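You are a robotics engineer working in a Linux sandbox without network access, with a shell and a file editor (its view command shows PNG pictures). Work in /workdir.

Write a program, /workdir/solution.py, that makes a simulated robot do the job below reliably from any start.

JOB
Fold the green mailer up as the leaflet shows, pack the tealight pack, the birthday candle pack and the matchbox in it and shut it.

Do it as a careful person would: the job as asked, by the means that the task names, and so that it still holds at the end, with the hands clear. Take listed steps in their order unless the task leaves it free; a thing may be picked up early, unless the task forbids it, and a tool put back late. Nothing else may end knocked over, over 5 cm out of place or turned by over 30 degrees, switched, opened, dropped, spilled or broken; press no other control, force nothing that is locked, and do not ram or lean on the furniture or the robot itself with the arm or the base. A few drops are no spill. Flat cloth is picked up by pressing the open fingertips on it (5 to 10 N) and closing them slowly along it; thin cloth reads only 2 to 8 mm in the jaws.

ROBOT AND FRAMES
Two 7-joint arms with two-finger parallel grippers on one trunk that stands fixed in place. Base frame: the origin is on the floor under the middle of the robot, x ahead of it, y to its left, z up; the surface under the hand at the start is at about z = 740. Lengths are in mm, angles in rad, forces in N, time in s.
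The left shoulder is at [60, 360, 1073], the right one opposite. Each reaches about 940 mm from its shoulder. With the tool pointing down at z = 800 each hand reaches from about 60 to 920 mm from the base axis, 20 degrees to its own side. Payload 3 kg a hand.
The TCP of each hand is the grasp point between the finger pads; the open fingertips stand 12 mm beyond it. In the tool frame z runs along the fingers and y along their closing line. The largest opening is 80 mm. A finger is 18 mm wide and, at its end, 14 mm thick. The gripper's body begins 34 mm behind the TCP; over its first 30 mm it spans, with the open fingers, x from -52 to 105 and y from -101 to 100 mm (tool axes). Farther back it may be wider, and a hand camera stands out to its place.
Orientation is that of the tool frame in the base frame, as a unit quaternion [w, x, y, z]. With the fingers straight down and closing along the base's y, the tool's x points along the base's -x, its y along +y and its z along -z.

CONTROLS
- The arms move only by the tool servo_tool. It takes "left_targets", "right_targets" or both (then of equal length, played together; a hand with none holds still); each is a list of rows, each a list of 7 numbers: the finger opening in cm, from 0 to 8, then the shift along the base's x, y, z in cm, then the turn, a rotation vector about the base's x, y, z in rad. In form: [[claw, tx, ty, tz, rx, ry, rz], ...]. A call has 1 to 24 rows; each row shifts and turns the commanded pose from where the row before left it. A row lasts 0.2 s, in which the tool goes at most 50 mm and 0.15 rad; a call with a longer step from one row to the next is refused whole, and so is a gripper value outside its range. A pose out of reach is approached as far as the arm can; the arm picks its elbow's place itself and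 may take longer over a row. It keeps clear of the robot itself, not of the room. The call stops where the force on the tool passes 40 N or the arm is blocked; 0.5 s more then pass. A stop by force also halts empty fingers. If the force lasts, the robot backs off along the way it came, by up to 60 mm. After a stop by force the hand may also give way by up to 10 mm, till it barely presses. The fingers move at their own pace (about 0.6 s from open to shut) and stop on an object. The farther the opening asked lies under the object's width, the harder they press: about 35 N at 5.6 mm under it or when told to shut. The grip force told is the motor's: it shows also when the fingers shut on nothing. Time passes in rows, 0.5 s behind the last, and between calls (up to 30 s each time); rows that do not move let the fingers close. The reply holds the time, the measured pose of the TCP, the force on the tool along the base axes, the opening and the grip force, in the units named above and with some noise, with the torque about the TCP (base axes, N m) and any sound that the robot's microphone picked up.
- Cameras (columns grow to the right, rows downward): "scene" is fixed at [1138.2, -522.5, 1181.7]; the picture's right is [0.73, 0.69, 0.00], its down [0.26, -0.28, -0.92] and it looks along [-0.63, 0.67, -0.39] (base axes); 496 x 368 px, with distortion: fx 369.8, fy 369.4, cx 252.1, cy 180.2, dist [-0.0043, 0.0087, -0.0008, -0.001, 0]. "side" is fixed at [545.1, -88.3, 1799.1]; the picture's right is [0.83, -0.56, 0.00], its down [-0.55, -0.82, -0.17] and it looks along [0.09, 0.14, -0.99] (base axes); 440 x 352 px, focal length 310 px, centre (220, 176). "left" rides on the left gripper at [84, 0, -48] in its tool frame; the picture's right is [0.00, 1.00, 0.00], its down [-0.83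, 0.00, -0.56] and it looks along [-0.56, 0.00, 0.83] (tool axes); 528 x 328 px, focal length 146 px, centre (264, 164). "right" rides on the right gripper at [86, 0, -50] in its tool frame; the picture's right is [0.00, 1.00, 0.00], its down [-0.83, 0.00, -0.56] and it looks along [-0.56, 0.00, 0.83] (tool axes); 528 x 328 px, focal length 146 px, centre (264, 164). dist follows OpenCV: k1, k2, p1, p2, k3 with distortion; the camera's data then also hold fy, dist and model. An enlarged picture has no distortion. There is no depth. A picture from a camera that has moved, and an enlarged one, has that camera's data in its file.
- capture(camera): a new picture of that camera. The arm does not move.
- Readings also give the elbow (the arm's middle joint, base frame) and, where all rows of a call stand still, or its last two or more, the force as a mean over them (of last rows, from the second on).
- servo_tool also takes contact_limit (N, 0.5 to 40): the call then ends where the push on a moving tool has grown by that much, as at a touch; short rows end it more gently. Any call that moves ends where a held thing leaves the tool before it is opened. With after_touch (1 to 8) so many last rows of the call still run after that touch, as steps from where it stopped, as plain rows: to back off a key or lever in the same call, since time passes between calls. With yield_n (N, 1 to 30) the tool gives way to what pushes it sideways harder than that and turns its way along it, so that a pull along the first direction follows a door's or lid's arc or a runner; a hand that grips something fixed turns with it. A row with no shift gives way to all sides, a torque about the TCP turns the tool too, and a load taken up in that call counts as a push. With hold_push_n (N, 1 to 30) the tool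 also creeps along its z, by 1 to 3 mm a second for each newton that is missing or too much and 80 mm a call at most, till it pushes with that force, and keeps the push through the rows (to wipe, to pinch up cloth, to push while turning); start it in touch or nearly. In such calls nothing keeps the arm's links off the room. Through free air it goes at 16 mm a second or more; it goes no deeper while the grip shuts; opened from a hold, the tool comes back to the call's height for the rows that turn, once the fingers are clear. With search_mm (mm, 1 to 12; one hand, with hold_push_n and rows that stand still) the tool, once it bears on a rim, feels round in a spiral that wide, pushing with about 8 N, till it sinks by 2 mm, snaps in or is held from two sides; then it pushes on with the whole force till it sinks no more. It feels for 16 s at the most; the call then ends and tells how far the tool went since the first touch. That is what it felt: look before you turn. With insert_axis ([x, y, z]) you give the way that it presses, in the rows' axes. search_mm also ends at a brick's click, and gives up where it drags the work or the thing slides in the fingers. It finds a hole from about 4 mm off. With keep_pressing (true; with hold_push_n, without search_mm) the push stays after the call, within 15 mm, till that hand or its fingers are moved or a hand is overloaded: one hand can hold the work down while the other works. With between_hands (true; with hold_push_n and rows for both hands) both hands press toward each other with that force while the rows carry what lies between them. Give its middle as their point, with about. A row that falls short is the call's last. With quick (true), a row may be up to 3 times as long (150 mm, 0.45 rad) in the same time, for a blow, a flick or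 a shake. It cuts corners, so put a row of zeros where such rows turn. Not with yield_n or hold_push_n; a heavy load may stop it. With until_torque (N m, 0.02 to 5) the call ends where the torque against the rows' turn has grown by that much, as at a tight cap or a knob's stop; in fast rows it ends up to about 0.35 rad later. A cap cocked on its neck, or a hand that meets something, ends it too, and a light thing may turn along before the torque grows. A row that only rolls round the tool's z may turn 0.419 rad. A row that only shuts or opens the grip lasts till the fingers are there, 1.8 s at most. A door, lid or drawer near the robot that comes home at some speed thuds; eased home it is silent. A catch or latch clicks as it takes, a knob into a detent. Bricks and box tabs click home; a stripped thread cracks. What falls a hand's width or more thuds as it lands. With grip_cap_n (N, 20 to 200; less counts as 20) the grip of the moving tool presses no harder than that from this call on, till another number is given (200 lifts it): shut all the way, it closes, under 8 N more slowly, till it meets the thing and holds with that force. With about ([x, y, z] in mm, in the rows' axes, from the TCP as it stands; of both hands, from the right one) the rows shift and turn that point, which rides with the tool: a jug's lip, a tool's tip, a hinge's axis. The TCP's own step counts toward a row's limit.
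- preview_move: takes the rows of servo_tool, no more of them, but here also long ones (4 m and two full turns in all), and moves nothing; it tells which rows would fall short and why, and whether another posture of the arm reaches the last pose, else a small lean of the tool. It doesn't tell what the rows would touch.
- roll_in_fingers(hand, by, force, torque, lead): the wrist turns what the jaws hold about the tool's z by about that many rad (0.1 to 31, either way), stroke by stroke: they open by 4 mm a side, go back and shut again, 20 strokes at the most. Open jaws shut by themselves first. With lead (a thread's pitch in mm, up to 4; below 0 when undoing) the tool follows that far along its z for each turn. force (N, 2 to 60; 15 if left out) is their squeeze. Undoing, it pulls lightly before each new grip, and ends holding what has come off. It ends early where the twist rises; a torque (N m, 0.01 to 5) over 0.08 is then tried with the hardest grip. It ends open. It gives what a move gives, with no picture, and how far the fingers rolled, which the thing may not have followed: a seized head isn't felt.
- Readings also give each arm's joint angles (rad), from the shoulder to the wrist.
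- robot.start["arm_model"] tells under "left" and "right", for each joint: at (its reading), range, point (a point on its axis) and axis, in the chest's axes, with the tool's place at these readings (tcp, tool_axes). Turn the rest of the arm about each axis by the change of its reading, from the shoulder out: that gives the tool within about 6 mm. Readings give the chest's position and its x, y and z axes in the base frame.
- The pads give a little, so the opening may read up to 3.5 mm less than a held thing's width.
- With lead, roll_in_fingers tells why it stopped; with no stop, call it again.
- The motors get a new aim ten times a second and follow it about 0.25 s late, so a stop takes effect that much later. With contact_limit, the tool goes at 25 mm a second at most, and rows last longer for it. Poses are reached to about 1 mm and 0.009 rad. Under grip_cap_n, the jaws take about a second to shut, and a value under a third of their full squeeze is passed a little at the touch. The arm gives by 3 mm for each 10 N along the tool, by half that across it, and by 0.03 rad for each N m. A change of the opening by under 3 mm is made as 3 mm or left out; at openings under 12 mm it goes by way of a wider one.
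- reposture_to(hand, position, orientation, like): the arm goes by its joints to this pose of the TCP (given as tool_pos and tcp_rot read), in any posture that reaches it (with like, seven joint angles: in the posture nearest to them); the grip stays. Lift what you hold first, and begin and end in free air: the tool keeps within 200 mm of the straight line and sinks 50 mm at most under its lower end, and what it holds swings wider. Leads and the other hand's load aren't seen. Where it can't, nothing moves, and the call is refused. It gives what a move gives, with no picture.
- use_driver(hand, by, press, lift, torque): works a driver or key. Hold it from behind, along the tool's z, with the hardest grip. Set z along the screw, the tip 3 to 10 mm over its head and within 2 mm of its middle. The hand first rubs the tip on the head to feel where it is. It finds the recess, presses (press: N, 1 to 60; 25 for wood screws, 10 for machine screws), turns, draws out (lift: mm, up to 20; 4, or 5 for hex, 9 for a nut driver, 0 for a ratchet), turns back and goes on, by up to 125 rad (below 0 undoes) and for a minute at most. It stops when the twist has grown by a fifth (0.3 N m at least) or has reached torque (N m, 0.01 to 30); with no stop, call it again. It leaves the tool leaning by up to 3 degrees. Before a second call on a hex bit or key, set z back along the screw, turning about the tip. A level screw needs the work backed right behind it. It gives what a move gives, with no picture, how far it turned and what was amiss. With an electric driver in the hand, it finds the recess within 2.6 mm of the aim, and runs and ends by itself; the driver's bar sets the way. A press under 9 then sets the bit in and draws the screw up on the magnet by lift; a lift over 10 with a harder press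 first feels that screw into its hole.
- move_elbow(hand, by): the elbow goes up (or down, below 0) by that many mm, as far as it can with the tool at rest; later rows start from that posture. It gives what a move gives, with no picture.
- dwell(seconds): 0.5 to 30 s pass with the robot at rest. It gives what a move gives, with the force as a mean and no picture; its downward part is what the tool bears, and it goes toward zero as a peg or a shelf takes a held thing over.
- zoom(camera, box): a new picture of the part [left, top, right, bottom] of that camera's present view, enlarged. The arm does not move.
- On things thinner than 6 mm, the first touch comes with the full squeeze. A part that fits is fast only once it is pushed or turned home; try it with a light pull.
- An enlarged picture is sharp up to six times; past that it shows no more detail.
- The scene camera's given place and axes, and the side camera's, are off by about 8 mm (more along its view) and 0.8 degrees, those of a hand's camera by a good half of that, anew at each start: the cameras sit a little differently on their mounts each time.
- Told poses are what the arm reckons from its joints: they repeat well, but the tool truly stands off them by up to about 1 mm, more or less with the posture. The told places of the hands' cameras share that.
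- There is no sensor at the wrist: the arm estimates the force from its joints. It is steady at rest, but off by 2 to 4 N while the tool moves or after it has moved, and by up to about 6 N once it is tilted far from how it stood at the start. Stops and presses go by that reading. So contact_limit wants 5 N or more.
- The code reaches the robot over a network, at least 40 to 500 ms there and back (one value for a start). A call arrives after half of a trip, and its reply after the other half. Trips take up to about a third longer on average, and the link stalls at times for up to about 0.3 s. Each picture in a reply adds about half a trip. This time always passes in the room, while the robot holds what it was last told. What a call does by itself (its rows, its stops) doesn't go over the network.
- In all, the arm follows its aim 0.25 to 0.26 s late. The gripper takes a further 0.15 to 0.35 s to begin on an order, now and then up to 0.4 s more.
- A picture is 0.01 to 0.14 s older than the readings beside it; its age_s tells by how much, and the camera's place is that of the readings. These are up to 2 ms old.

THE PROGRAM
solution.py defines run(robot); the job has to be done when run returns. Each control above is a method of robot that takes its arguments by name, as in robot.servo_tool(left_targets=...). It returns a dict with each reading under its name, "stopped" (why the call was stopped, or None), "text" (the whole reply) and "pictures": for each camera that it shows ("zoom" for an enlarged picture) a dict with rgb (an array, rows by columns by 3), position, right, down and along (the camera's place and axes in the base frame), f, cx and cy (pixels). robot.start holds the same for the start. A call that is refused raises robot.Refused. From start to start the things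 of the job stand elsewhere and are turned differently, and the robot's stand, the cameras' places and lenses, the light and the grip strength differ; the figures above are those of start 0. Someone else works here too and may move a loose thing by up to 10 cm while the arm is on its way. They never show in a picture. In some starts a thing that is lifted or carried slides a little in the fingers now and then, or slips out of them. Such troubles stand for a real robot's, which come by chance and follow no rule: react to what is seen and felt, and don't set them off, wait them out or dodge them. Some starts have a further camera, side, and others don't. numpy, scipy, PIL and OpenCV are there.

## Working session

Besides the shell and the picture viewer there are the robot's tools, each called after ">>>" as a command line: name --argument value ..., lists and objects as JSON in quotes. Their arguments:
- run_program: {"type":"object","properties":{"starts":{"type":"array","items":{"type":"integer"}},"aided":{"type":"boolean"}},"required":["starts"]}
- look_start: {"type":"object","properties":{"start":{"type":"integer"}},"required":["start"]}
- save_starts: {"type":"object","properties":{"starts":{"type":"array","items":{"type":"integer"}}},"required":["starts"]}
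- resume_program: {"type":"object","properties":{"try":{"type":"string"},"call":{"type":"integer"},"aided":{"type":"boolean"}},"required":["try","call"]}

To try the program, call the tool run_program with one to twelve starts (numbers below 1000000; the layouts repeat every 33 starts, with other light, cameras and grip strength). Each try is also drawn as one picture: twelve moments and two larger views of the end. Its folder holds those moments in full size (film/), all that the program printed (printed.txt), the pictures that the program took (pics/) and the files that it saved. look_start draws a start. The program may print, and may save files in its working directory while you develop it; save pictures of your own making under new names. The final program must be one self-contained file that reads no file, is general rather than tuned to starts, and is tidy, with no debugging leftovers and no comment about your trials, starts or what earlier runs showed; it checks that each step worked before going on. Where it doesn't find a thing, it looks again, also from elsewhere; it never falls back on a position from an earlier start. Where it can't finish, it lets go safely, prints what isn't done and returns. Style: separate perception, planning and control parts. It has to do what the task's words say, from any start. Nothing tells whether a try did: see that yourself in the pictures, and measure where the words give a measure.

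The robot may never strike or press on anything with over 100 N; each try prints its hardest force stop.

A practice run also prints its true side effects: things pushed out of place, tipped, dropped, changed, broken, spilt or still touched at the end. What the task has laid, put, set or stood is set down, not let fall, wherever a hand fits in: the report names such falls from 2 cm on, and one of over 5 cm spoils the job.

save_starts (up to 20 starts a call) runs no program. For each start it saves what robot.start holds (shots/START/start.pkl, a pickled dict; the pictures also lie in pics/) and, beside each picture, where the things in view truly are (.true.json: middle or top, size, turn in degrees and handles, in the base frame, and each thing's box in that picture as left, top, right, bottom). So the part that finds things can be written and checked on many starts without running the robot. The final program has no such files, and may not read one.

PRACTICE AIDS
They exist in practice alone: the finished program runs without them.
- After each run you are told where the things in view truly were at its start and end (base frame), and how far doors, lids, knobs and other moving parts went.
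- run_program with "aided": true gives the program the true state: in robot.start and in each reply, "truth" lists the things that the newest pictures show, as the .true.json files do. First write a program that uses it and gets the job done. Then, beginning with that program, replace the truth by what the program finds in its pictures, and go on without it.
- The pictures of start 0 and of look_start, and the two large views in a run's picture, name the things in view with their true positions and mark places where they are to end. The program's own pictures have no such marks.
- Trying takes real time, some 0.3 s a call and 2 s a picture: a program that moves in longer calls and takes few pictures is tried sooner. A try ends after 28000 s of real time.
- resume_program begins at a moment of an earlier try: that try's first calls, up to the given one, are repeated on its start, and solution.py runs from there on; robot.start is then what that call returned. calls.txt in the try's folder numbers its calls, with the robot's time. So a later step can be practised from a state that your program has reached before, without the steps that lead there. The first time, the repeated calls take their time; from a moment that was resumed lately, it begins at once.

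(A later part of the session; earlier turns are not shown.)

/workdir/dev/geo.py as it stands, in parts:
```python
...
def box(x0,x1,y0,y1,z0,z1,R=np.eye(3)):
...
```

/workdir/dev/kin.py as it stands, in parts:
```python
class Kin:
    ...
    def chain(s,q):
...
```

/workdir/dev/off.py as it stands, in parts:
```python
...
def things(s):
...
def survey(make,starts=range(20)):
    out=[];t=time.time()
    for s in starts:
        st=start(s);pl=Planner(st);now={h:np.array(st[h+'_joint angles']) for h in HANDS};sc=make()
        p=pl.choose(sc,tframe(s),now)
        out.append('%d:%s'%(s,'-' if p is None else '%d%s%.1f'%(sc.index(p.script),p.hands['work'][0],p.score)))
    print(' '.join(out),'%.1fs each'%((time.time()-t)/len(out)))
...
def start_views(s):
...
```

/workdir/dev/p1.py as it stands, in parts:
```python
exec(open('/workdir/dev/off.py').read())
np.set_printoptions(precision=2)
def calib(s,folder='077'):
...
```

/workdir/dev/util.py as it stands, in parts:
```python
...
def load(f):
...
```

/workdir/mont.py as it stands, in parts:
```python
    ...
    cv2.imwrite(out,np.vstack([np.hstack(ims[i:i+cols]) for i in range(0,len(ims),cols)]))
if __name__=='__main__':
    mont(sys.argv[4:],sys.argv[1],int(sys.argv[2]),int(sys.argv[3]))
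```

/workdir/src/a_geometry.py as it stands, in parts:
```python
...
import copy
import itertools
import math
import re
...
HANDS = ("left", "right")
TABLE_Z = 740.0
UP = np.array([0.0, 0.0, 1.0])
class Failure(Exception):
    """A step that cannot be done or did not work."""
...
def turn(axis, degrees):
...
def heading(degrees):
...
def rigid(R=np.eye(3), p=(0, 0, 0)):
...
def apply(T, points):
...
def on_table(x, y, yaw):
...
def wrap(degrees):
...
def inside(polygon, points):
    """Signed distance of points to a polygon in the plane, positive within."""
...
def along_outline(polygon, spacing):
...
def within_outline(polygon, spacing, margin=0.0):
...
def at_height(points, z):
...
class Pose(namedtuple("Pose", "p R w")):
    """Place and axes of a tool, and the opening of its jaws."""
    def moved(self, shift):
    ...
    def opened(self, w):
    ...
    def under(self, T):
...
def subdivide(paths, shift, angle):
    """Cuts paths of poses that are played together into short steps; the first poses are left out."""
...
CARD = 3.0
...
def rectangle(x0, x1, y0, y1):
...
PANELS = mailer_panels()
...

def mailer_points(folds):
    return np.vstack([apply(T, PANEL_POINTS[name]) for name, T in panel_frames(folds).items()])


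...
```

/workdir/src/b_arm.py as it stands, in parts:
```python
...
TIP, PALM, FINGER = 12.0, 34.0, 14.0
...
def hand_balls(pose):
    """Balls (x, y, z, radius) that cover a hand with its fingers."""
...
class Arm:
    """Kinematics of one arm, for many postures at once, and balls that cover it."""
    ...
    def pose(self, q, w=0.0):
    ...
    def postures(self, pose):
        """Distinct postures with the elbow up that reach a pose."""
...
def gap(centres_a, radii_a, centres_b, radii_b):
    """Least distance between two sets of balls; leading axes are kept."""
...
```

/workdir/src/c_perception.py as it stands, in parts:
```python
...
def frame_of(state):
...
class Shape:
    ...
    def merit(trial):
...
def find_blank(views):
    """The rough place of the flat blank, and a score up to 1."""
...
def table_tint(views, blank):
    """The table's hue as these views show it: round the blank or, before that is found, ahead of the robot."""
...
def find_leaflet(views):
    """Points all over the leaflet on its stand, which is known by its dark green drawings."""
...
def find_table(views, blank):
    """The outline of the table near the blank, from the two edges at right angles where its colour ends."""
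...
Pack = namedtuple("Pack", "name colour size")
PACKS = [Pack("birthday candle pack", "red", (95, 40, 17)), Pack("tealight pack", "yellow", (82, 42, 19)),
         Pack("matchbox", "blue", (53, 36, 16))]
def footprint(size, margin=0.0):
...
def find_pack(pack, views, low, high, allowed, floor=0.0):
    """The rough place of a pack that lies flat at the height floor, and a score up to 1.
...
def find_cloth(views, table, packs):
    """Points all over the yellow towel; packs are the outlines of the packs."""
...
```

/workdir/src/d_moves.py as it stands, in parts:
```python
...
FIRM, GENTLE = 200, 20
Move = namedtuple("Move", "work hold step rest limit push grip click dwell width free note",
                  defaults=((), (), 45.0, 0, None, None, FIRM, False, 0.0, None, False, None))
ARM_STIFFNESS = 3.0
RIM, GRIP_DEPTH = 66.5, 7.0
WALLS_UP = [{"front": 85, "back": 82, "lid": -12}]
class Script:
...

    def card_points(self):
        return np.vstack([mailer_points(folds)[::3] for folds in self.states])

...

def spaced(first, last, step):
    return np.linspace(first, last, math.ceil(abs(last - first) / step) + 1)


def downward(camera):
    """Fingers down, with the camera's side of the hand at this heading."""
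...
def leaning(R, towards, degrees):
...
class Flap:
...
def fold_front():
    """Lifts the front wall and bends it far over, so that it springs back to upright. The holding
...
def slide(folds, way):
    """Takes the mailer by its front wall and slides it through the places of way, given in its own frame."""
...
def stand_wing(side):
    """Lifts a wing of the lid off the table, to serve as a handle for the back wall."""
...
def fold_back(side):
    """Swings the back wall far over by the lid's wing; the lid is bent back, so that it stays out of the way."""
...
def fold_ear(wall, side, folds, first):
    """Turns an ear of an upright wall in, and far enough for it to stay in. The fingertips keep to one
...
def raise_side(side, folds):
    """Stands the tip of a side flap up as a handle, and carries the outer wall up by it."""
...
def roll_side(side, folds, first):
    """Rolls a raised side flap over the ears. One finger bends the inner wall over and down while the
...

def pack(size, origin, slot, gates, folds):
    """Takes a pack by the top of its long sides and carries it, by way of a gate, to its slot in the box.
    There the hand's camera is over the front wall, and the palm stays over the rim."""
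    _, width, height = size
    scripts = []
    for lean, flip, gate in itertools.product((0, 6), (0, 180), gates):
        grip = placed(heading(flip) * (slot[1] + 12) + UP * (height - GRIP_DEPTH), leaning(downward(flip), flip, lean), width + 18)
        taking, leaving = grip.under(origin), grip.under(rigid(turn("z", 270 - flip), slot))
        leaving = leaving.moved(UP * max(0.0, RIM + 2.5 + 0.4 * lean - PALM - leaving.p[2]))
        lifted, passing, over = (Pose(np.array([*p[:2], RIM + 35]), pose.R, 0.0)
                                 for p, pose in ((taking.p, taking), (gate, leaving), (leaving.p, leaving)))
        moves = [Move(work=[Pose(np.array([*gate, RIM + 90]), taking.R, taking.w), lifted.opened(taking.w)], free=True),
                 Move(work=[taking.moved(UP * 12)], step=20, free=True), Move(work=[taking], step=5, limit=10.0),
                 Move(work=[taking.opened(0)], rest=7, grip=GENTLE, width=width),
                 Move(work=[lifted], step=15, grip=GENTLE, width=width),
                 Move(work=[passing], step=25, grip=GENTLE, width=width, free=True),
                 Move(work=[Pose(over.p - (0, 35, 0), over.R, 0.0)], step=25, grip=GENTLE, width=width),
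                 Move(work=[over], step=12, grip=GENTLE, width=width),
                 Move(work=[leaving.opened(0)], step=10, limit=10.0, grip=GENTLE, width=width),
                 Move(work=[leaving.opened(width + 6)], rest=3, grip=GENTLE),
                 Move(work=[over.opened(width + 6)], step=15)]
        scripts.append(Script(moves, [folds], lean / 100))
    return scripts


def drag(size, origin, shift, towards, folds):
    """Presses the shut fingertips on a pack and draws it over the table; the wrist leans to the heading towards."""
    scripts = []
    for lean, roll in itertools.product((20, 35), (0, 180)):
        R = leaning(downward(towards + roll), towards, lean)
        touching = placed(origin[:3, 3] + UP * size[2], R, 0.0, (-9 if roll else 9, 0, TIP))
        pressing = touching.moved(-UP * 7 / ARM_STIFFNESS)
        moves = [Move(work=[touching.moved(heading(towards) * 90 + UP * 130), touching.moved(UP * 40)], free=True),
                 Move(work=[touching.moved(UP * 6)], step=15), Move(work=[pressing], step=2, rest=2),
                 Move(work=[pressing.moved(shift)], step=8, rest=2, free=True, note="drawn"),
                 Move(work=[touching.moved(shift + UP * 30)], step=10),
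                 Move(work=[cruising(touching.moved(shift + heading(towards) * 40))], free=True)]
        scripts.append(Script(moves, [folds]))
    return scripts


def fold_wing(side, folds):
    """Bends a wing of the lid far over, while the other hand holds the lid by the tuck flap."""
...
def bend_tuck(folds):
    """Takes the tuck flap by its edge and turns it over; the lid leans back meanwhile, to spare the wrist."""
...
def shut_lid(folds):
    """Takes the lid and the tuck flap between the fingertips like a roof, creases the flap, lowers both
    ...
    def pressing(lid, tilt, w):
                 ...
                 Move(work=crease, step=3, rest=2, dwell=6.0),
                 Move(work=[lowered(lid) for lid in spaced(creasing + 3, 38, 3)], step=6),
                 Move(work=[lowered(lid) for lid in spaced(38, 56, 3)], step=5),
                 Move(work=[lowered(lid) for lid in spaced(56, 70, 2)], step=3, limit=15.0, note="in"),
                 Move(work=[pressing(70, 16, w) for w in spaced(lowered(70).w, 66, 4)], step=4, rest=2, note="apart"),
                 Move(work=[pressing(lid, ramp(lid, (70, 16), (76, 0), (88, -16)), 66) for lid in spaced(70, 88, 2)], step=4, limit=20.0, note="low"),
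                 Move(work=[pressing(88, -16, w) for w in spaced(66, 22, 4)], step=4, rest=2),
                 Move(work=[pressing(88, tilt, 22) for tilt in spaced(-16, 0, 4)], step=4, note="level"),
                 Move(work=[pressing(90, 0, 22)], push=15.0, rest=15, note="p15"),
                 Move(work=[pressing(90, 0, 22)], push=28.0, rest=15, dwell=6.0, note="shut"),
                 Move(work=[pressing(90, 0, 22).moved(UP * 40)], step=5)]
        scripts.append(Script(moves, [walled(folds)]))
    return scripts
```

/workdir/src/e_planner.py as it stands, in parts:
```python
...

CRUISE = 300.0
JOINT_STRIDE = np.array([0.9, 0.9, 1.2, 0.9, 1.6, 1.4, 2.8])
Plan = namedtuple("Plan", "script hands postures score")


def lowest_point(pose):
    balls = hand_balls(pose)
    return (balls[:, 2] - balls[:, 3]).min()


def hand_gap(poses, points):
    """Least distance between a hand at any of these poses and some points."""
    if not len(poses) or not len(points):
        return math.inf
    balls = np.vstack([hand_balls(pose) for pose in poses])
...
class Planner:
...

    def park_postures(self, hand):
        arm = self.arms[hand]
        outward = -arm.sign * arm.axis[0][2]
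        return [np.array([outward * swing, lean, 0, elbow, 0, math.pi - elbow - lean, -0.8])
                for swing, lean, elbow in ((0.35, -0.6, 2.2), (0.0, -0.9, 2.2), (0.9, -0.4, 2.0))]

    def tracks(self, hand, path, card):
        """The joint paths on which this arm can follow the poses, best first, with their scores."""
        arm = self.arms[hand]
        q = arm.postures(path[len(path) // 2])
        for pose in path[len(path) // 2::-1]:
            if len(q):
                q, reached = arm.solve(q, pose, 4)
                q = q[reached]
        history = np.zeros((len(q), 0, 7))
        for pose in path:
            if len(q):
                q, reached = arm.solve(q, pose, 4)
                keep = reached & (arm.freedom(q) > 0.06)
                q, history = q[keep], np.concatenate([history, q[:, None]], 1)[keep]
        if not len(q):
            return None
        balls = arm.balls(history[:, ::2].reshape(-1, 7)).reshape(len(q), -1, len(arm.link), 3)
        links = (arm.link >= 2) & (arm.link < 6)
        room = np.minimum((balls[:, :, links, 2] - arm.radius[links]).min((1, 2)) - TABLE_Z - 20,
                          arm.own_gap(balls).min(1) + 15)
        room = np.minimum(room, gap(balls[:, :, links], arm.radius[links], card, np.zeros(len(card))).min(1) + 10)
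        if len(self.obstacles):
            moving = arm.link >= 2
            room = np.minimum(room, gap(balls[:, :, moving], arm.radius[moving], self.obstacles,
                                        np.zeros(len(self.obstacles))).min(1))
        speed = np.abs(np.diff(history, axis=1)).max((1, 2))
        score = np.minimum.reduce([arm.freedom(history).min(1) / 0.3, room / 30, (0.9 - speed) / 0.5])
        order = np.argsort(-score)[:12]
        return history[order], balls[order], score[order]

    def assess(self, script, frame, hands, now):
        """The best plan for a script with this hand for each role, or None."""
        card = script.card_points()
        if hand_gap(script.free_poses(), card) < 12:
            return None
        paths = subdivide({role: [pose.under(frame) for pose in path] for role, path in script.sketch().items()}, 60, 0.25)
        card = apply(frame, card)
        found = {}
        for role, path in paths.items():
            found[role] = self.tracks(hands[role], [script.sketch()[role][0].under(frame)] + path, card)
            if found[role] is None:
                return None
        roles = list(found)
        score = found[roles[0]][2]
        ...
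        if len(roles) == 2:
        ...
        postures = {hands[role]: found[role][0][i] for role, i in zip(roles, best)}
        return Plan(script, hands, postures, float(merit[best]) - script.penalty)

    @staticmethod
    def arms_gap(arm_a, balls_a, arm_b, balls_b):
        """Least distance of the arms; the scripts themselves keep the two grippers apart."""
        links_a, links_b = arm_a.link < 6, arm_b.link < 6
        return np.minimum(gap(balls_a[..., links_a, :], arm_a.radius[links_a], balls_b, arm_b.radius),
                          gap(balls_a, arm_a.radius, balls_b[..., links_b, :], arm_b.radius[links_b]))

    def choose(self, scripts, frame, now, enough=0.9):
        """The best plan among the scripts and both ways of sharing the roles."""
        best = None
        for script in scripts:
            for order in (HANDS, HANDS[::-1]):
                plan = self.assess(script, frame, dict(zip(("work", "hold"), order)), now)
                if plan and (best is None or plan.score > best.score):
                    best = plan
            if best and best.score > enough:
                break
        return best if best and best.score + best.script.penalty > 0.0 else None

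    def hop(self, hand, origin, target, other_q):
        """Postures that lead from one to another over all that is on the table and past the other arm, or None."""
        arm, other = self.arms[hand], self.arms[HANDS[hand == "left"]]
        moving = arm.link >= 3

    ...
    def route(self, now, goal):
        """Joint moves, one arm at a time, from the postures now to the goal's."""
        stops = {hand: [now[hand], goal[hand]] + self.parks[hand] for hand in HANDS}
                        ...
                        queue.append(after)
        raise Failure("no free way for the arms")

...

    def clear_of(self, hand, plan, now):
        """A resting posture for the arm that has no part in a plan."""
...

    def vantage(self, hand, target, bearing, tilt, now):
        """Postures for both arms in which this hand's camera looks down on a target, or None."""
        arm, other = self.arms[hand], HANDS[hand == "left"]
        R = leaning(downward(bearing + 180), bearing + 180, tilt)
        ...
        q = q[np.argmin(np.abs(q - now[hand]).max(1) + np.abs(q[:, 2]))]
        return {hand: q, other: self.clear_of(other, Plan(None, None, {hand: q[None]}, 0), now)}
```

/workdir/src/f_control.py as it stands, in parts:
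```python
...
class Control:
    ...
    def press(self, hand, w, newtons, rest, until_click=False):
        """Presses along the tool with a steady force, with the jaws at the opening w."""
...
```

View /tmp/m.png

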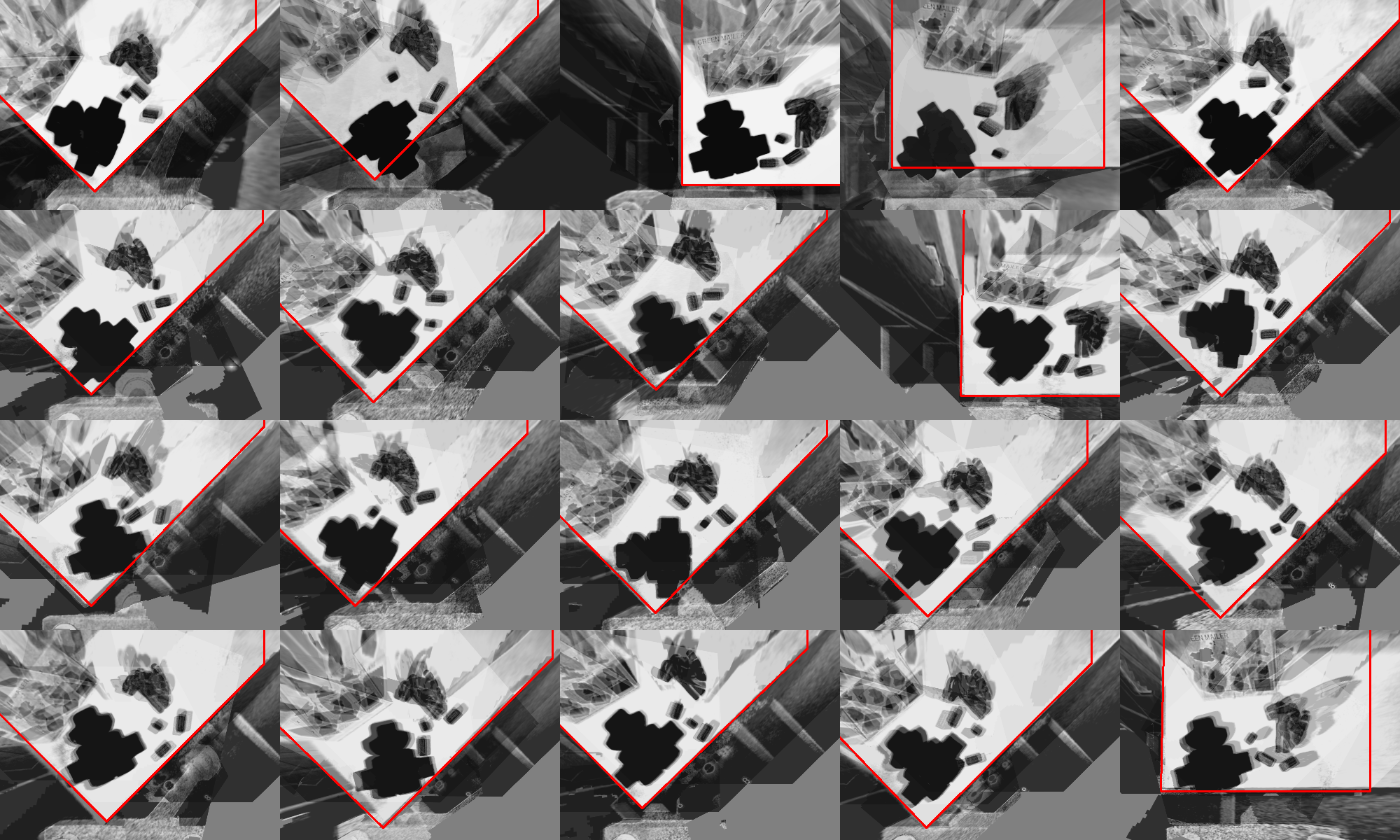

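```bash
cd /workdir; python3 - <<'E'
import re
s=open('src/d_moves.py').read()
s=s.replace('RIM, GRIP_DEPTH = 66.5, 7.0','RIM, GRIP_DEPTH = 66.5, 11.0')
i=s.index('    def card_points');k=s.index('def spaced')
s=s[:i]+'''    @functools.cached_property
    def card(self):
        return np.vstack([mailer_points(folds)[::2] for folds in self.states])

    @functools.cached_property
    def paths(self):
        """Both hands' poses in step with each other, from cruising height down and up again."""
        paths = {role: [getattr(self.moves[0], role)[0]] for role in ("work", "hold") if getattr(self.moves[0], role)}
        for move in self.moves:
            for i in range(max(len(move.work), len(move.hold))):
                for role, path in paths.items():
                    poses = getattr(move, role)
                    path.append(poses[min(i, len(poses) - 1)] if poses else path[-1])
        paths = {role: [cruising(path[0])] + path[1:] + [cruising(path[-1])] for role, path in paths.items()}
        return {role: paths[role][:1] + path for role, path in subdivide(paths, 50, 0.25).items()}

    @functools.cached_property
    def balls(self):
        return np.vstack([hand_balls(pose) for path in self.paths.values() for pose in path])

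    @functools.cached_property
    def pressed(self):
        """The places where the holding hand bears on the table."""
        tips = np.vstack([hand_balls(pose)[[-6, -3], :3] for pose in self.paths.get("hold", [])] + [np.zeros((1, 3))])
        return tips[tips[:, 2] < 15]

    @functools.cached_property
    def misses_card(self):
        """Whether the working hand keeps off the mailer in the moves that may not touch it."""
        poses, last = [], self.paths["work"][0]
        for move in self.moves:
            if move.free:
                poses += subdivide({"work": [last, *move.work]}, 25, 0.2)["work"]
            last = move.work[-1] if move.work else last
        return not poses or clearance(np.vstack([hand_balls(pose) for pose in poses]), spatial.cKDTree(self.card)).min() > 10


CRUISE = 300.0


def lowest_point(pose):
    balls = hand_balls(pose)
    return (balls[:, 2] - balls[:, 3]).min()


def cruising(pose):
    """The pose lifted, in the mailer frame, over all that stands on the table."""
    return pose.moved(UP * max(0.0, CRUISE - lowest_point(pose)))


'''+s[k:]
i=s.index('def pack(');k=s.index('def drag(')
s=s[:i]+'''def pack_grip(size, flip, lean, offset):
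    """The open jaws round the top of a pack's long sides, in the pack's frame."""
    point = heading(flip) * offset + UP * (size[2] - GRIP_DEPTH)
    return placed(point, leaning(downward(flip), flip, lean), size[1] + 14)


def at_level(pose, z):
    return Pose(np.array([*pose.p[:2], z]), pose.R, pose.w)


def carry(width, entry, taking, way, leaving):
    """Takes a pack at the pose taking, carries it along the way and lets it go at the pose leaving."""
    holding = {"grip": GENTLE, "width": width}
    over = at_level(leaving, way[-1].p[2])
    return [Move(work=entry + [at_level(taking, way[0].p[2])], free=True),
            Move(work=[taking.moved(UP * (GRIP_DEPTH + 6))], step=20, free=True, note="hovering"),
            Move(work=[taking.moved(UP * (GRIP_DEPTH + 5))], step=5), Move(work=[taking], step=5, limit=10.0),
            Move(work=[taking.opened(0)], rest=7, **holding),
            Move(work=[at_level(taking, way[0].p[2]).opened(0)], step=15, **holding),
            Move(work=[way[0].opened(0)], step=20, free=True, **holding),
            Move(work=[pose.opened(0) for pose in way[1:] + [over]], step=15, note="holding", **holding),
            Move(work=[over.opened(0)], step=10, **holding),
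            Move(work=[leaving.opened(0)], step=10, limit=10.0, **holding),
            Move(work=[leaving.opened(width + 6)], rest=3, grip=GENTLE),
            Move(work=[over.opened(width + 6)], step=15)]


def stow(size, origin, slot, folds, slip=np.eye(4)):
    """Carries a pack round the lid and over the front wall to its slot in the box. There the hand's camera is
    over the front wall, and the palm stays over the rim. slip is how the pack has moved in the jaws."""
    side = math.copysign(1, origin[0, 3])
    scripts = []
    for gate, lean, flip in itertools.product(((190 * side, -40), (230 * side, -70), (90 * side, -150)), (0, 6), (0, 180)):
        grip = pack_grip(size, flip, lean, slot[1] + 12)
        taking = grip.under(origin)
        leaving = grip.under(rigid(turn("z", 270 - flip), slot) @ np.linalg.inv(slip))
        leaving = at_level(leaving, max(leaving.p[2], RIM + 2.5 + 0.4 * lean - PALM))
        way = [Pose(np.array([*p, RIM + 32]), leaving.R, 0.0) for p in (gate, leaving.p[:2] - (0, 35))]
        entry = [Pose(np.array([*gate, RIM + 90]), taking.R, taking.w)]
        scripts.append(Script(carry(size[1], entry, taking, way, leaving), [folds], lean / 100))
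    return scripts


def set_aside(size, origin, goal, folds):
    """Carries a pack to another place on the table."""
    scripts = []
    for lean, flip in itertools.product((0, 8), (0, 180)):
        grip = pack_grip(size, flip, lean, 0)
        leaving = grip.under(goal).moved(UP * 2)
        scripts.append(Script(carry(size[1], [], grip.under(origin), [at_level(leaving, 65)], leaving), [folds]))
    return scripts


'''+s[k:]
s=s.replace('''def drag(size, origin, shift, towards, folds):
    """Presses the shut fingertips on a pack and draws it over the table; the wrist leans to the heading towards."""
    scripts = []
    for lean, roll in itertools.product((20, 35), (0, 180)):''','''def drag(size, origin, shift, headings, folds):
    """Presses the shut fingertips on a pack and draws it over the table; the wrist leans to one of the headings."""
    scripts = []
    for lean, towards, roll in itertools.product((20, 35, 48), headings, (0, 180)):''')
s=s.replace('touching.moved(UP * 40)], free=True),\n                 Move(work=[touching.moved(UP * 6)], step=15), Move(work=[pressing], step=2, rest=2),',
 'touching.moved(UP * 40)], free=True),\n                 Move(work=[touching.moved(UP * 7)], step=15, note="hovering"),\n                 Move(work=[touching.moved(UP * 6)], step=15), Move(work=[pressing], step=2, rest=2),')
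s=s.replace('''                 Move(work=[pressing(90, 0, 22)], push=15.0, rest=15, note="p15"),
                 Move(work=[pressing(90, 0, 22)], push=28.0, rest=15, dwell=6.0, note="shut"),''','''                 Move(work=[pressing(90, 0, 22)], push=16.0, rest=15, dwell=6.0, note="shut"),''')
open('src/d_moves.py','w').write(s)

s=open('src/a_geometry.py').read()
s=s.replace("import itertools\n","import functools\nimport itertools\n")
s=s.replace('''def mailer_points(folds):''','''def mailer_points(folds):''')
open('src/a_geometry.py','w').write(s)

s=open('src/b_arm.py').read()
s=s.rstrip()+'''


def clearance(balls, tree):
    """How far each of the balls (x, y, z, radius) is from the points of a tree, up to a hand's width."""
    return np.minimum(tree.query(balls[..., :3], distance_upper_bound=180)[0] - balls[..., 3], 90)


'''
open('src/b_arm.py','w').write(s)

s=open('src/e_planner.py').read()
i=s.index('CRUISE = 300');k=s.index('    def park_postures')
s=s[:i]+'''JOINT_STRIDE = np.array([0.9, 0.9, 1.2, 0.9, 1.6, 1.4, 2.8])
Plan = namedtuple("Plan", "script hands postures score route")
Room = namedtuple("Room", "table obstacles")


class Planner:
    """Chooses among the variants of a step, and finds the hands, postures and routes for it."""

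    def __init__(self, arms):
        self.arms = arms
        self.parks = {hand: self.park_postures(hand) for hand in HANDS}

'''+s[k:]
s=s.replace("def tracks(self, hand, path, card):","def tracks(self, hand, path, card, obstacles):")
i=s.index("        room = np.minimum(room, gap(balls[:, :, links]");k=s.index("        speed = ")
s=s[:i]+'''        covers = np.concatenate([balls[:, :, links], np.zeros(balls[:, :, links, :1].shape) + arm.radius[links, None]], 3)
        room = np.minimum.reduce([room, clearance(covers, card).min((1, 2)) + 10, clearance(covers, obstacles).min((1, 2))])
'''+s[k:]
i=s.index("    def assess");k=s.index("        roles = list(found)")
s=s[:i]+'''    def assess(self, script, frame, room, hands, now):
        """The best plan for a script with this hand for each role, or None."""
        card, found = spatial.cKDTree(apply(frame, script.card)), {}
        for role, path in script.paths.items():
            found[role] = self.tracks(hands[role], [pose.under(frame) for pose in path], card, room.obstacles)
            if found[role] is None:
                return None
'''+s[k:]
s=s.replace("float(merit[best]) - script.penalty)","float(merit[best]) - script.penalty, None)")
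i=s.index("    def choose");k=s.index("    def hop")
s=s[:i]+'''    @staticmethod
    def fits(script, frame, room):
        """Whether the hands keep off all that they should, and the table bears what they press."""
        balls = np.c_[apply(frame, script.balls[:, :3]), script.balls[:, 3]]
        return (clearance(balls, room.obstacles).min() > 2 and script.misses_card
                and inside(room.table, apply(frame, script.pressed)).min() > 8)

    def choose(self, scripts, frame, room, now, enough=0.9):
        """The best plan among the scripts and both ways of sharing the roles, or None."""
        best = None
        for script in scripts:
            if not self.fits(script, frame, room):
                continue
            plans = [self.assess(script, frame, room, dict(zip(("work", "hold"), order)), now) for order in (HANDS, HANDS[::-1])]
            for plan in sorted(filter(None, plans), key=lambda plan: -plan.score):
                if plan.score > (best.score if best else 0.0):
                    route = self.route(now, self.first_postures(plan.postures, now))
                    best = best if route is None else plan._replace(route=route)
            if best and best.score > enough:
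                break
        return best

'''+s[k:]
s=s.replace('''one arm at a time, from the postures now to the goal's."""''','''one arm at a time, from the postures now to the goal's, or None."""''')
s=s.replace('''        raise Failure("no free way for the arms")''','''        return None''')
i=s.index("    def clear_of");k=s.index("    def vantage")
s=s[:i]+'''    def first_postures(self, postures, now):
        """Where both arms begin, for joint paths of one or both; an arm without a part rests out of the way."""
        goal = {hand: path[0] for hand, path in postures.items()}
        for hand, busy in (HANDS, HANDS[::-1]):
            if hand not in postures:
                arm, balls = self.arms[hand], self.arms[busy].balls(postures[busy])
                choices = [now[hand]] + self.parks[hand]
                gaps = [gap(balls, self.arms[busy].radius, arm.balls(q), arm.radius).min() for q in choices]
                goal[hand] = choices[int(np.argmax(np.minimum(gaps, 80)))]
        return goal

'''+s[k:]
s=s.replace('''"""Postures for both arms in which this hand's camera looks down on a target, or None."""
        arm, other = self.arms[hand], HANDS[hand == "left"]''','''"""A route to where this hand's camera looks down on a target, or None."""
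        arm = self.arms[hand]''')
s=s.replace('''        return {hand: q, other: self.clear_of(other, Plan(None, None, {hand: q[None]}, 0), now)}''','''        return self.route(now, self.first_postures({hand: q[None]}, now))''')
open('src/e_planner.py','w').write(s+'\n\n')
E
cat > src/e_steps.py <<'E'
# ------------------------------------- planning: the steps and where to do them

Step = namedtuple("Step", "name scripts result done pack", defaults=(None,))
SLOTS = dict(zip(PACKS, ((-24, 3, CARD), (24, 3, CARD), (24, -4, CARD + PACKS[1].size[2]))))
SHOULDERS = np.array([(60.0, 360.0), (60.0, -360.0)])
EASY_REACH = 770.0
ROBOT_STAND = np.array([(165.0, y, TABLE_Z) for y in range(-520, 521, 15)])
GOOD_SCORE = 0.5


class World(namedtuple("World", "mailer packs table fixed")):
    """The state of the mailer and of each pack that lies outside it, the table's outline,
    and points all over the things that must stay where they are."""

    @property
    def frame(self):
        return frame_of(self.mailer)

    @property
    def place(self):
        return np.array([self.mailer[key] for key in ("x", "y", "yaw")])

    def changed(self, changes):
        return self._replace(mailer={**self.mailer, **changes})

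    def placed(self, place):
        return self.changed(dict(zip(("x", "y", "yaw"), place)))

    def without(self, *packs):
        return self._replace(packs={pack: state for pack, state in self.packs.items() if pack not in packs})

    def origin(self, pack):
        """A pack's frame in the mailer frame."""
        return np.linalg.inv(self.frame) @ frame_of(self.packs[pack])

    def room(self, *more):
        points = [self.fixed, ROBOT_STAND, *more] + [pack_points(pack, state) for pack, state in self.packs.items()]
        return Room(self.table, spatial.cKDTree(np.vstack(points)))


def pack_points(pack, state):
    rim = along_outline(footprint(pack.size), 6)
    top = np.vstack([rim, within_outline(footprint(pack.size), 12)])
    return apply(frame_of(state), np.vstack([at_height(rim, 2), at_height(top, pack.size[2])]))


def front_steps():
    return [Step("stand the front wall up", lambda world: fold_front(), {"front": 85}, lambda f: f["front"] > 70)]


def back_steps(side):
    wing = "wing" + side
    return [Step("stand a wing up", lambda world: stand_wing(side), {wing: 66}, lambda f: f[wing] > 45 or f["back"] > 60),
            Step("stand the back wall up", lambda world: fold_back(side), {"back": 79, "lid": -14, wing: 50},
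                 lambda f: f["back"] > 60)]


def side_steps(side, first):
    outer, top, inner = (name + side for name in ("outer", "top", "inner"))

    def ear_step(wall):
        ear = wall + "_ear" + side
        return Step(f"turn the {ear} in", lambda world: fold_ear(wall, side, world.mailer, first), {ear: 71},
                    lambda f: f[ear] > 48 or f[outer] > 30)

    rolled = {outer: 90, top: 87, inner: 93, "front_ear" + side: 90, "back_ear" + side: 90, "front": 89, "back": 89}
    return [ear_step("back"), ear_step("front"),
            Step(f"raise the side{side}", lambda world: raise_side(side, world.mailer), {outer: 52, top: 8, inner: 40},
                 lambda f: f[outer] > 30),
            Step(f"roll the side{side} in", lambda world: roll_side(side, world.mailer, first), rolled,
                 lambda f: f[outer] > 82 and f[outer] + f[top] + f[inner] > 235)]


def pack_step(pack):
    return Step("pack the " + pack.name, lambda world: stow(pack.size, world.origin(pack), SLOTS[pack], world.mailer), {},
                lambda f: False, pack)


def lid_steps():
    def wing_step(side):
        return Step(f"fold the wing{side}", lambda world: fold_wing(side, world.mailer), {"wing" + side: 89},
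                    lambda f: f["wing" + side] > 84 or f["lid"] > 40)

    return [wing_step("+"), wing_step("-"),
            Step("fold the tuck flap", lambda world: bend_tuck(world.mailer), {"tuck": 68, "lid": -19}, lambda f: f["tuck"] > 52),
            Step("shut the lid", lambda world: shut_lid(world.mailer), {"lid": 91, "tuck": 90}, lambda f: f["lid"] > 86)]


def next_stage(world):
    """The ways to go on: lists of steps, each to be done without moving the mailer in between."""
    def undone(steps):
        return [step for step in steps if not step.done(world.mailer)]

    first = all(undone(side_steps(side, True)) for side in "+-")
    floor = [pack for pack in PACKS[:2] if pack in world.packs]
    for choices in ([front_steps()], [back_steps(side) for side in "+-"], [side_steps(side, first) for side in "+-"],
                    [[pack_step(pack)] for pack in floor or world.packs], [lid_steps()]):
        ways = [way for way in map(undone, choices) if way]
        if ways:
            return [way for way in ways if len(way) == min(map(len, ways))]
    return []


def reach_of(points):
    return np.linalg.norm(np.asarray(points)[..., None, :2] - SHOULDERS, axis=-1).min(-1)


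Layout = namedtuple("Layout", "way legs plans score")


class Arranger:
    """Finds where the mailer must lie for the next steps, how to slide it there, and where to put packs aside."""

    def __init__(self, planner, world, now):
        self.planner, self.world, self.now = planner, world, now
        self.room = world.room()
        self.card = mailer_points(world.mailer)
        self.card = self.card[self.card[:, 2] < 270]
        lid_down = world.mailer["back"] < 45
        self.feet = at_height(rectangle(-80, 80, -50, 50) + [(0, 130)] * lid_down, 0)
        self.margins = np.minimum(self.margins_at(world.place) - 2, (16, 6))

    def margins_at(self, place):
        frame = on_table(*place)
        return np.array([self.room.obstacles.query(apply(frame, self.card), distance_upper_bound=40)[0].min(),
                         inside(self.world.table, apply(frame, self.feet)).min()])

    def free(self, place):
        return (self.margins_at(place) >= self.margins).all()

    def places(self):
        """Places for the mailer, the most promising first: ahead of the robot with the lid away from it, and near."""
        grid = np.array(list(itertools.product(range(410, 690, 25), range(-330, 331, 30), range(-170, 11, 12))), float)
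        askew = wrap(grid[:, 2] + 90 - np.degrees(np.arctan2(grid[:, 1], grid[:, 0])))
        away = np.linalg.norm(grid[:, :2] - self.world.place[:2], axis=1)
        cost = ((np.hypot(grid[:, 0], grid[:, 1]) - 570) / 50) ** 2 + (grid[:, 1] / 110) ** 2 + (askew / 20) ** 2 + away / 100
        spacing, tried = np.array([40, 45, 18]), np.zeros((0, 3))
        for place in grid[np.argsort(cost)[:2500]]:
            if not (np.abs(tried - place) < spacing).all(1).any() and self.free(place):
                tried = np.vstack([tried, place])
                yield place

    def slideways(self, goal):
        """Free ways for the mailer to a place, as rows of places."""
        start = self.world.place
        turned = wrap(goal[2] - start[2])
        for angle in [turned] + [turned - math.copysign(360, turned)] * (abs(turned) > 100):
            change = np.array([*(goal - start)[:2], angle])
            for shifted, part, aside in itertools.product((0.5, 0.1, 0.9), (0.5, 0.1, 0.9), (0, 50, -50)):
                stops = [start, start + change * (shifted, shifted, part) + (aside, aside / 2, 0), start + change]
                way = np.vstack([np.linspace(a, b, 2 + int(np.linalg.norm((b - a) / (15, 15, 4))))[1:]
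                                 for a, b in zip(stops, stops[1:])])
                if all(self.free(place) for place in way[::-1]):
                    yield way
                    break

    def legs(self, way):
        """The way cut into parts that one grip each can do, or None."""
        for count in (1, 2, 3, 4):
            legs, world = np.array_split(way, count), self.world
            for leg in legs:
                if not len(leg) or not self.planner.choose(slide_through(world, leg), world.frame, self.room, self.now, 0.3):
                    break
                world = world.placed(leg[-1])
            else:
                return legs
        return None

    def plans_at(self, steps, place, wanted):
        """Plans for all steps with the mailer at a place, or None where one scores no more than wanted."""
        world, plans = self.world.placed(place), []
        for step in steps:
            plan = self.planner.choose(step.scripts(world), world.frame, world.without(step.pack).room(), self.now, GOOD_SCORE)
            if not plan or plan.score <= wanted:
                return None
            plans.append(plan)
            world = world.changed(step.result)
        return plans

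    def layout(self, ways, tries):
        """The first good layout for one of the ways to go on, else the best of so many tries, or None."""
        best = None
        movable = self.world.mailer["front"] > 50
        for i, place in enumerate(itertools.chain([self.world.place], itertools.islice(self.places(), tries * movable))):
            slideways = list(self.slideways(place)) if i else None
            for way in ways if slideways != [] else []:
                plans = self.plans_at(way, place, best.score if best else 0.0)
                legs = plans and next(filter(None, map(self.legs, slideways)), None) if i else []
                if plans and legs is not None:
                    best = Layout(way, legs, plans, min(plan.score for plan in plans))
                    if best.score > (GOOD_SCORE if i else GOOD_SCORE / 2):
                        return best
        return best

    def taken_by(self, layout):
        """Points that the mailer and the hands pass close over the table in a layout."""
        places = np.vstack([self.world.place] + layout.legs)
        balls = np.vstack([plan.script.balls for plan in layout.plans])
        low = balls[balls[:, 2] - balls[:, 3] < 25, :3] * (1, 1, 0)
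        return np.vstack([apply(on_table(*place), self.card) for place in places] + [apply(on_table(*places[-1]), low)])

    def removal(self, pack, taken):
        """Scripts that bring a pack to a free spot within easy reach and off the points taken, as a function
        of the world, or None."""
        state, others = self.world.packs[pack], self.world.without(pack)
        here, card = np.array([state["x"], state["y"]]), apply(self.world.frame, self.card)
        near = others.room(card).obstacles
        busy = others.room(card, taken).obstacles
        spots = here + within_outline(rectangle(-330, 330, -330, 330), 20)
        spots = spots[(inside(others.table, spots) > 45) & (reach_of(spots) < EASY_REACH)
                      & (np.linalg.norm(spots - SHOULDERS[:, None], axis=2).min(0) > 400)]
        points = pack_points(pack, state) - (*here, 0)
        gaps = np.array([busy.query(points + (*spot, 0), distance_upper_bound=60)[0].min() for spot in spots])
        costs = np.linalg.norm(spots - here, axis=1) - 8 * np.minimum(gaps, 42)
        least = min(8.0, near.query(points + (*here, 0))[0].min() - 1)
        for spot in spots[gaps > 26][np.argsort(costs[gaps > 26])][:40:2]:
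            clear = all(near.query(points + (*stop, 0))[0].min() > least for stop in np.linspace(here, spot, 12))
            for scripts in [functools.partial(removal_scripts, pack, spot, pushing) for pushing in (False, True)[:1 + clear]]:
                if self.planner.choose(scripts(self.world), self.world.frame, others.room(), self.now, 0.3):
                    return scripts
        return None


def slide_through(world, places):
    return slide(world.mailer, [np.linalg.inv(world.frame) @ on_table(*place) for place in places])


def removal_scripts(pack, spot, pushing, world):
    state, origin = world.packs[pack], world.origin(pack)
    goal = np.linalg.inv(world.frame) @ on_table(*spot, state["yaw"])
    if not pushing:
        return set_aside(pack.size, origin, goal, world.mailer)
    headings = [math.degrees(math.atan2(y - state["y"], x - state["x"])) - world.mailer["yaw"] for x, y in SHOULDERS]
    return drag(pack.size, origin, goal[:3, 3] - origin[:3, 3], headings, world.mailer)


Action = namedtuple("Action", "name scripts result pack stows", defaults=(None, False))


def next_action(planner, world, now):
    """What to do next: a step, a slide of the mailer for it, or the removal of a pack; None when all is done."""
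    ways = next_stage(world)
    if not ways:
        return None
    arranger = Arranger(planner, world, now)
    far = [way[0].pack for way in ways if way[0].pack and reach_of(frame_of(world.packs[way[0].pack])[:3, 3]) > EASY_REACH + 40]
    near = [way for way in ways if way[0].pack not in far]
    layout = arranger.layout(near, 25) if near else None
    if not layout or layout.score < GOOD_SCORE / 2:
        wanted = [way[0].pack for way in ways if way[0].pack]
        spare = [pack for pack in world.packs if pack not in wanted]
        roomy = Arranger(planner, world.without(*spare), now).layout(near, 40) if near and spare else None
        if roomy and (not layout or roomy.score > layout.score + 0.1):
            taken = arranger.taken_by(roomy)
            tree = spatial.cKDTree(taken)
            movers = sorted(spare, key=lambda pack: tree.query(pack_points(pack, world.packs[pack]))[0].min())[:1]
        else:
            taken, movers = mailer_surroundings(world), [] if layout else far + [pack for pack in wanted if pack not in far]
        for pack in movers:
            scripts = arranger.removal(pack, taken)
            if scripts:
                return Action("move the " + pack.name, scripts, {}, pack)
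    if not layout:
        raise Failure("found no way to " + ways[0][0].name)
    if layout.legs:
        leg = layout.legs[0]
        return Action("slide the mailer to " + layout.way[0].name, lambda world: slide_through(world, leg),
                      dict(zip(("x", "y", "yaw"), leg[-1])))
    step = layout.way[0]
    return Action(step.name, step.scripts, step.result, step.pack, bool(step.pack))


def mailer_surroundings(world):
    """Points of the table so near the box that a hand could not take a pack there."""
    return apply(world.frame, at_height(within_outline(rectangle(-165, 165, -130, 190), 15), 2))


E
cat > dev/mkworlds.py <<'E'
exec(open('/workdir/dev/p1.py').read())
W={}
for s in range(20):
    V=start_views(s)
    for b in(None,1):
        b=b and find_blank(V)[1]
        for v in V:
            t=table_tint([v],b);v.tint=v.tint if t is None else t
    if s in(0,2,6,10,12): V=[v for v in calib(s)[1] if v.tag.endswith('full')]
    T=things(s);tab=find_table(V,b);m=T['green mailer']
    packs={p.name:dict(x=T[p.name]['centre'][0],y=T[p.name]['centre'][1],yaw=T[p.name]['yaw']) if p.name in T else find_pack(p,V,*WORKSPACE,lambda c:inside(tab,c)>0)[1] for p in PACKS}
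    outs=[apply(frame_of(packs[p.name]),at_height(footprint(p.size),0))[:,:2] for p in PACKS]
    W[s]=(dict(x=m['centre'][0],y=m['centre'][1],yaw=m['yaw']),packs,tab,np.vstack([find_leaflet(V),find_cloth(V,tab,outs)]))
pickle.dump(W,open('/workdir/dev/worlds.pkl','wb'))
E
python3 dev/mkworlds.py >/dev/null
cat > dev/sim.py <<'E'
exec(open('/workdir/dev/off.py').read())
import sys
WS=pickle.load(open('/workdir/dev/worlds.pkl','rb'))
def world_of(s):
    m,packs,tab,fixed=WS[s];st=start(s)
    return Planner({h:Arm(st,h) for h in HANDS}),World({**dict.fromkeys(list(PANELS)[1:],0.),**m},{p:packs[p.name] for p in PACKS},tab,fixed),{h:np.array(st[h+'_joint angles']) for h in HANDS}
def short(n): return n.replace('slide the mailer to ','>').replace('the ','').replace('birthday ','').replace(' pack','').replace('stand ','').replace('turn ','').replace('fold ','').replace(' up','').replace(' in','').replace(' wall','').replace('_ear','E').replace(' side','')
def simulate(s):
    pl,w,now=world_of(s);out=[];t0=time.time()
    try:
        for i in range(45):
            t=time.time();a=next_action(pl,w,now)
            if a is None: break
            p=pl.choose(a.scripts(w),w.frame,w.without(a.pack).room(),now)
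            if p is None: raise Failure('no plan for '+a.name)
            for h,q in p.route: now[h]=q
            now.update({h:q[-1] for h,q in p.postures.items()})
            w=w.changed(a.result);o=short(a.name)
            if 'x' in a.result: o='>%d,%d,%d'%tuple(w.place)
            elif a.stows: w=w.without(a.pack)
            elif a.pack:
                sp=a.scripts.args[1];w=w._replace(packs={**w.packs,a.pack:{**w.packs[a.pack],'x':sp[0],'y':sp[1]}});o+=' %s%d,%d'%('drag' if a.scripts.args[2] else '',*sp)
            out.append(o+('(%.1f)'%p.score if p.score<.5 else '')+('[%ds]'%(time.time()-t) if time.time()-t>15 else ''))
    except Failure as e: out.append('FAIL '+str(e))
    print(s,' | '.join(out),'%ds'%(time.time()-t0),flush=True);return pl,w,now
if __name__=='__main__':
    for s in sys.argv[1:]: simulate(int(s))
E
export OMP_NUM_THREADS=1 OPENBLAS_NUM_THREADS=1; (timeout 550 python3 dev/sim.py 8 0 1 > /tmp/o1 2>&1 &  timeout 550 python3 dev/sim.py 3 6 4 > /tmp/o2 2>&1; wait); cat /tmp/o1 /tmp/o2
```

```text
Traceback (most recent call last):
  File "/workdir/dev/sim.py", line 27, in <module>
    for s in sys.argv[1:]: simulate(int(s))
                           ~~~~~~~~^^^^^^^^
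  File "/workdir/dev/sim.py", line 12, in simulate
    t=time.time();a=next_action(pl,w,now)
                    ~~~~~~~~~~~^^^^^^^^^^
  File "/workdir/src/e_steps.py", line 248, in next_action
    layout = arranger.layout(near, 25) if near else None
             ~~~~~~~~~~~~~~~^^^^^^^^^^
  File "/workdir/src/e_steps.py", line 185, in layout
    slideways = list(self.slideways(place)) if i else None
                ~~~~^^^^^^^^^^^^^^^^^^^^^^^
  File "/workdir/src/e_steps.py", line 147, in slideways
    for angle in [turned] + [turned - math.copysign(360, turned)] * (abs(turned) > 100):
                            ~~~~~~~~~~~~~~~~~~~~~~~~~~~~~~~~~~~~~~^~~~~~~~~~~~~~~~~~~~~
TypeError: can't multiply sequence by non-int of type 'numpy.bool'
Traceback (most recent call last):
  File "/workdir/dev/sim.py", line 27, in <module>
    for s in sys.argv[1:]: simulate(int(s))
                           ~~~~~~~~^^^^^^^^
  File "/workdir/dev/sim.py", line 12, in simulate
    t=time.time();a=next_action(pl,w,now)
                    ~~~~~~~~~~~^^^^^^^^^^
  File "/workdir/src/e_steps.py", line 248, in next_action
    layout = arranger.layout(near, 25) if near else None
             ~~~~~~~~~~~~~~~^^^^^^^^^^
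  File "/workdir/src/e_steps.py", line 185, in layout
    slideways = list(self.slideways(place)) if i else None
                ~~~~^^^^^^^^^^^^^^^^^^^^^^^
  File "/workdir/src/e_steps.py", line 147, in slideways
    for angle in [turned] + [turned - math.copysign(360, turned)] * (abs(turned) > 100):
                            ~~~~~~~~~~~~~~~~~~~~~~~~~~~~~~~~~~~~~~^~~~~~~~~~~~~~~~~~~~~
TypeError: can't multiply sequence by non-int of type 'numpy.bool'
```

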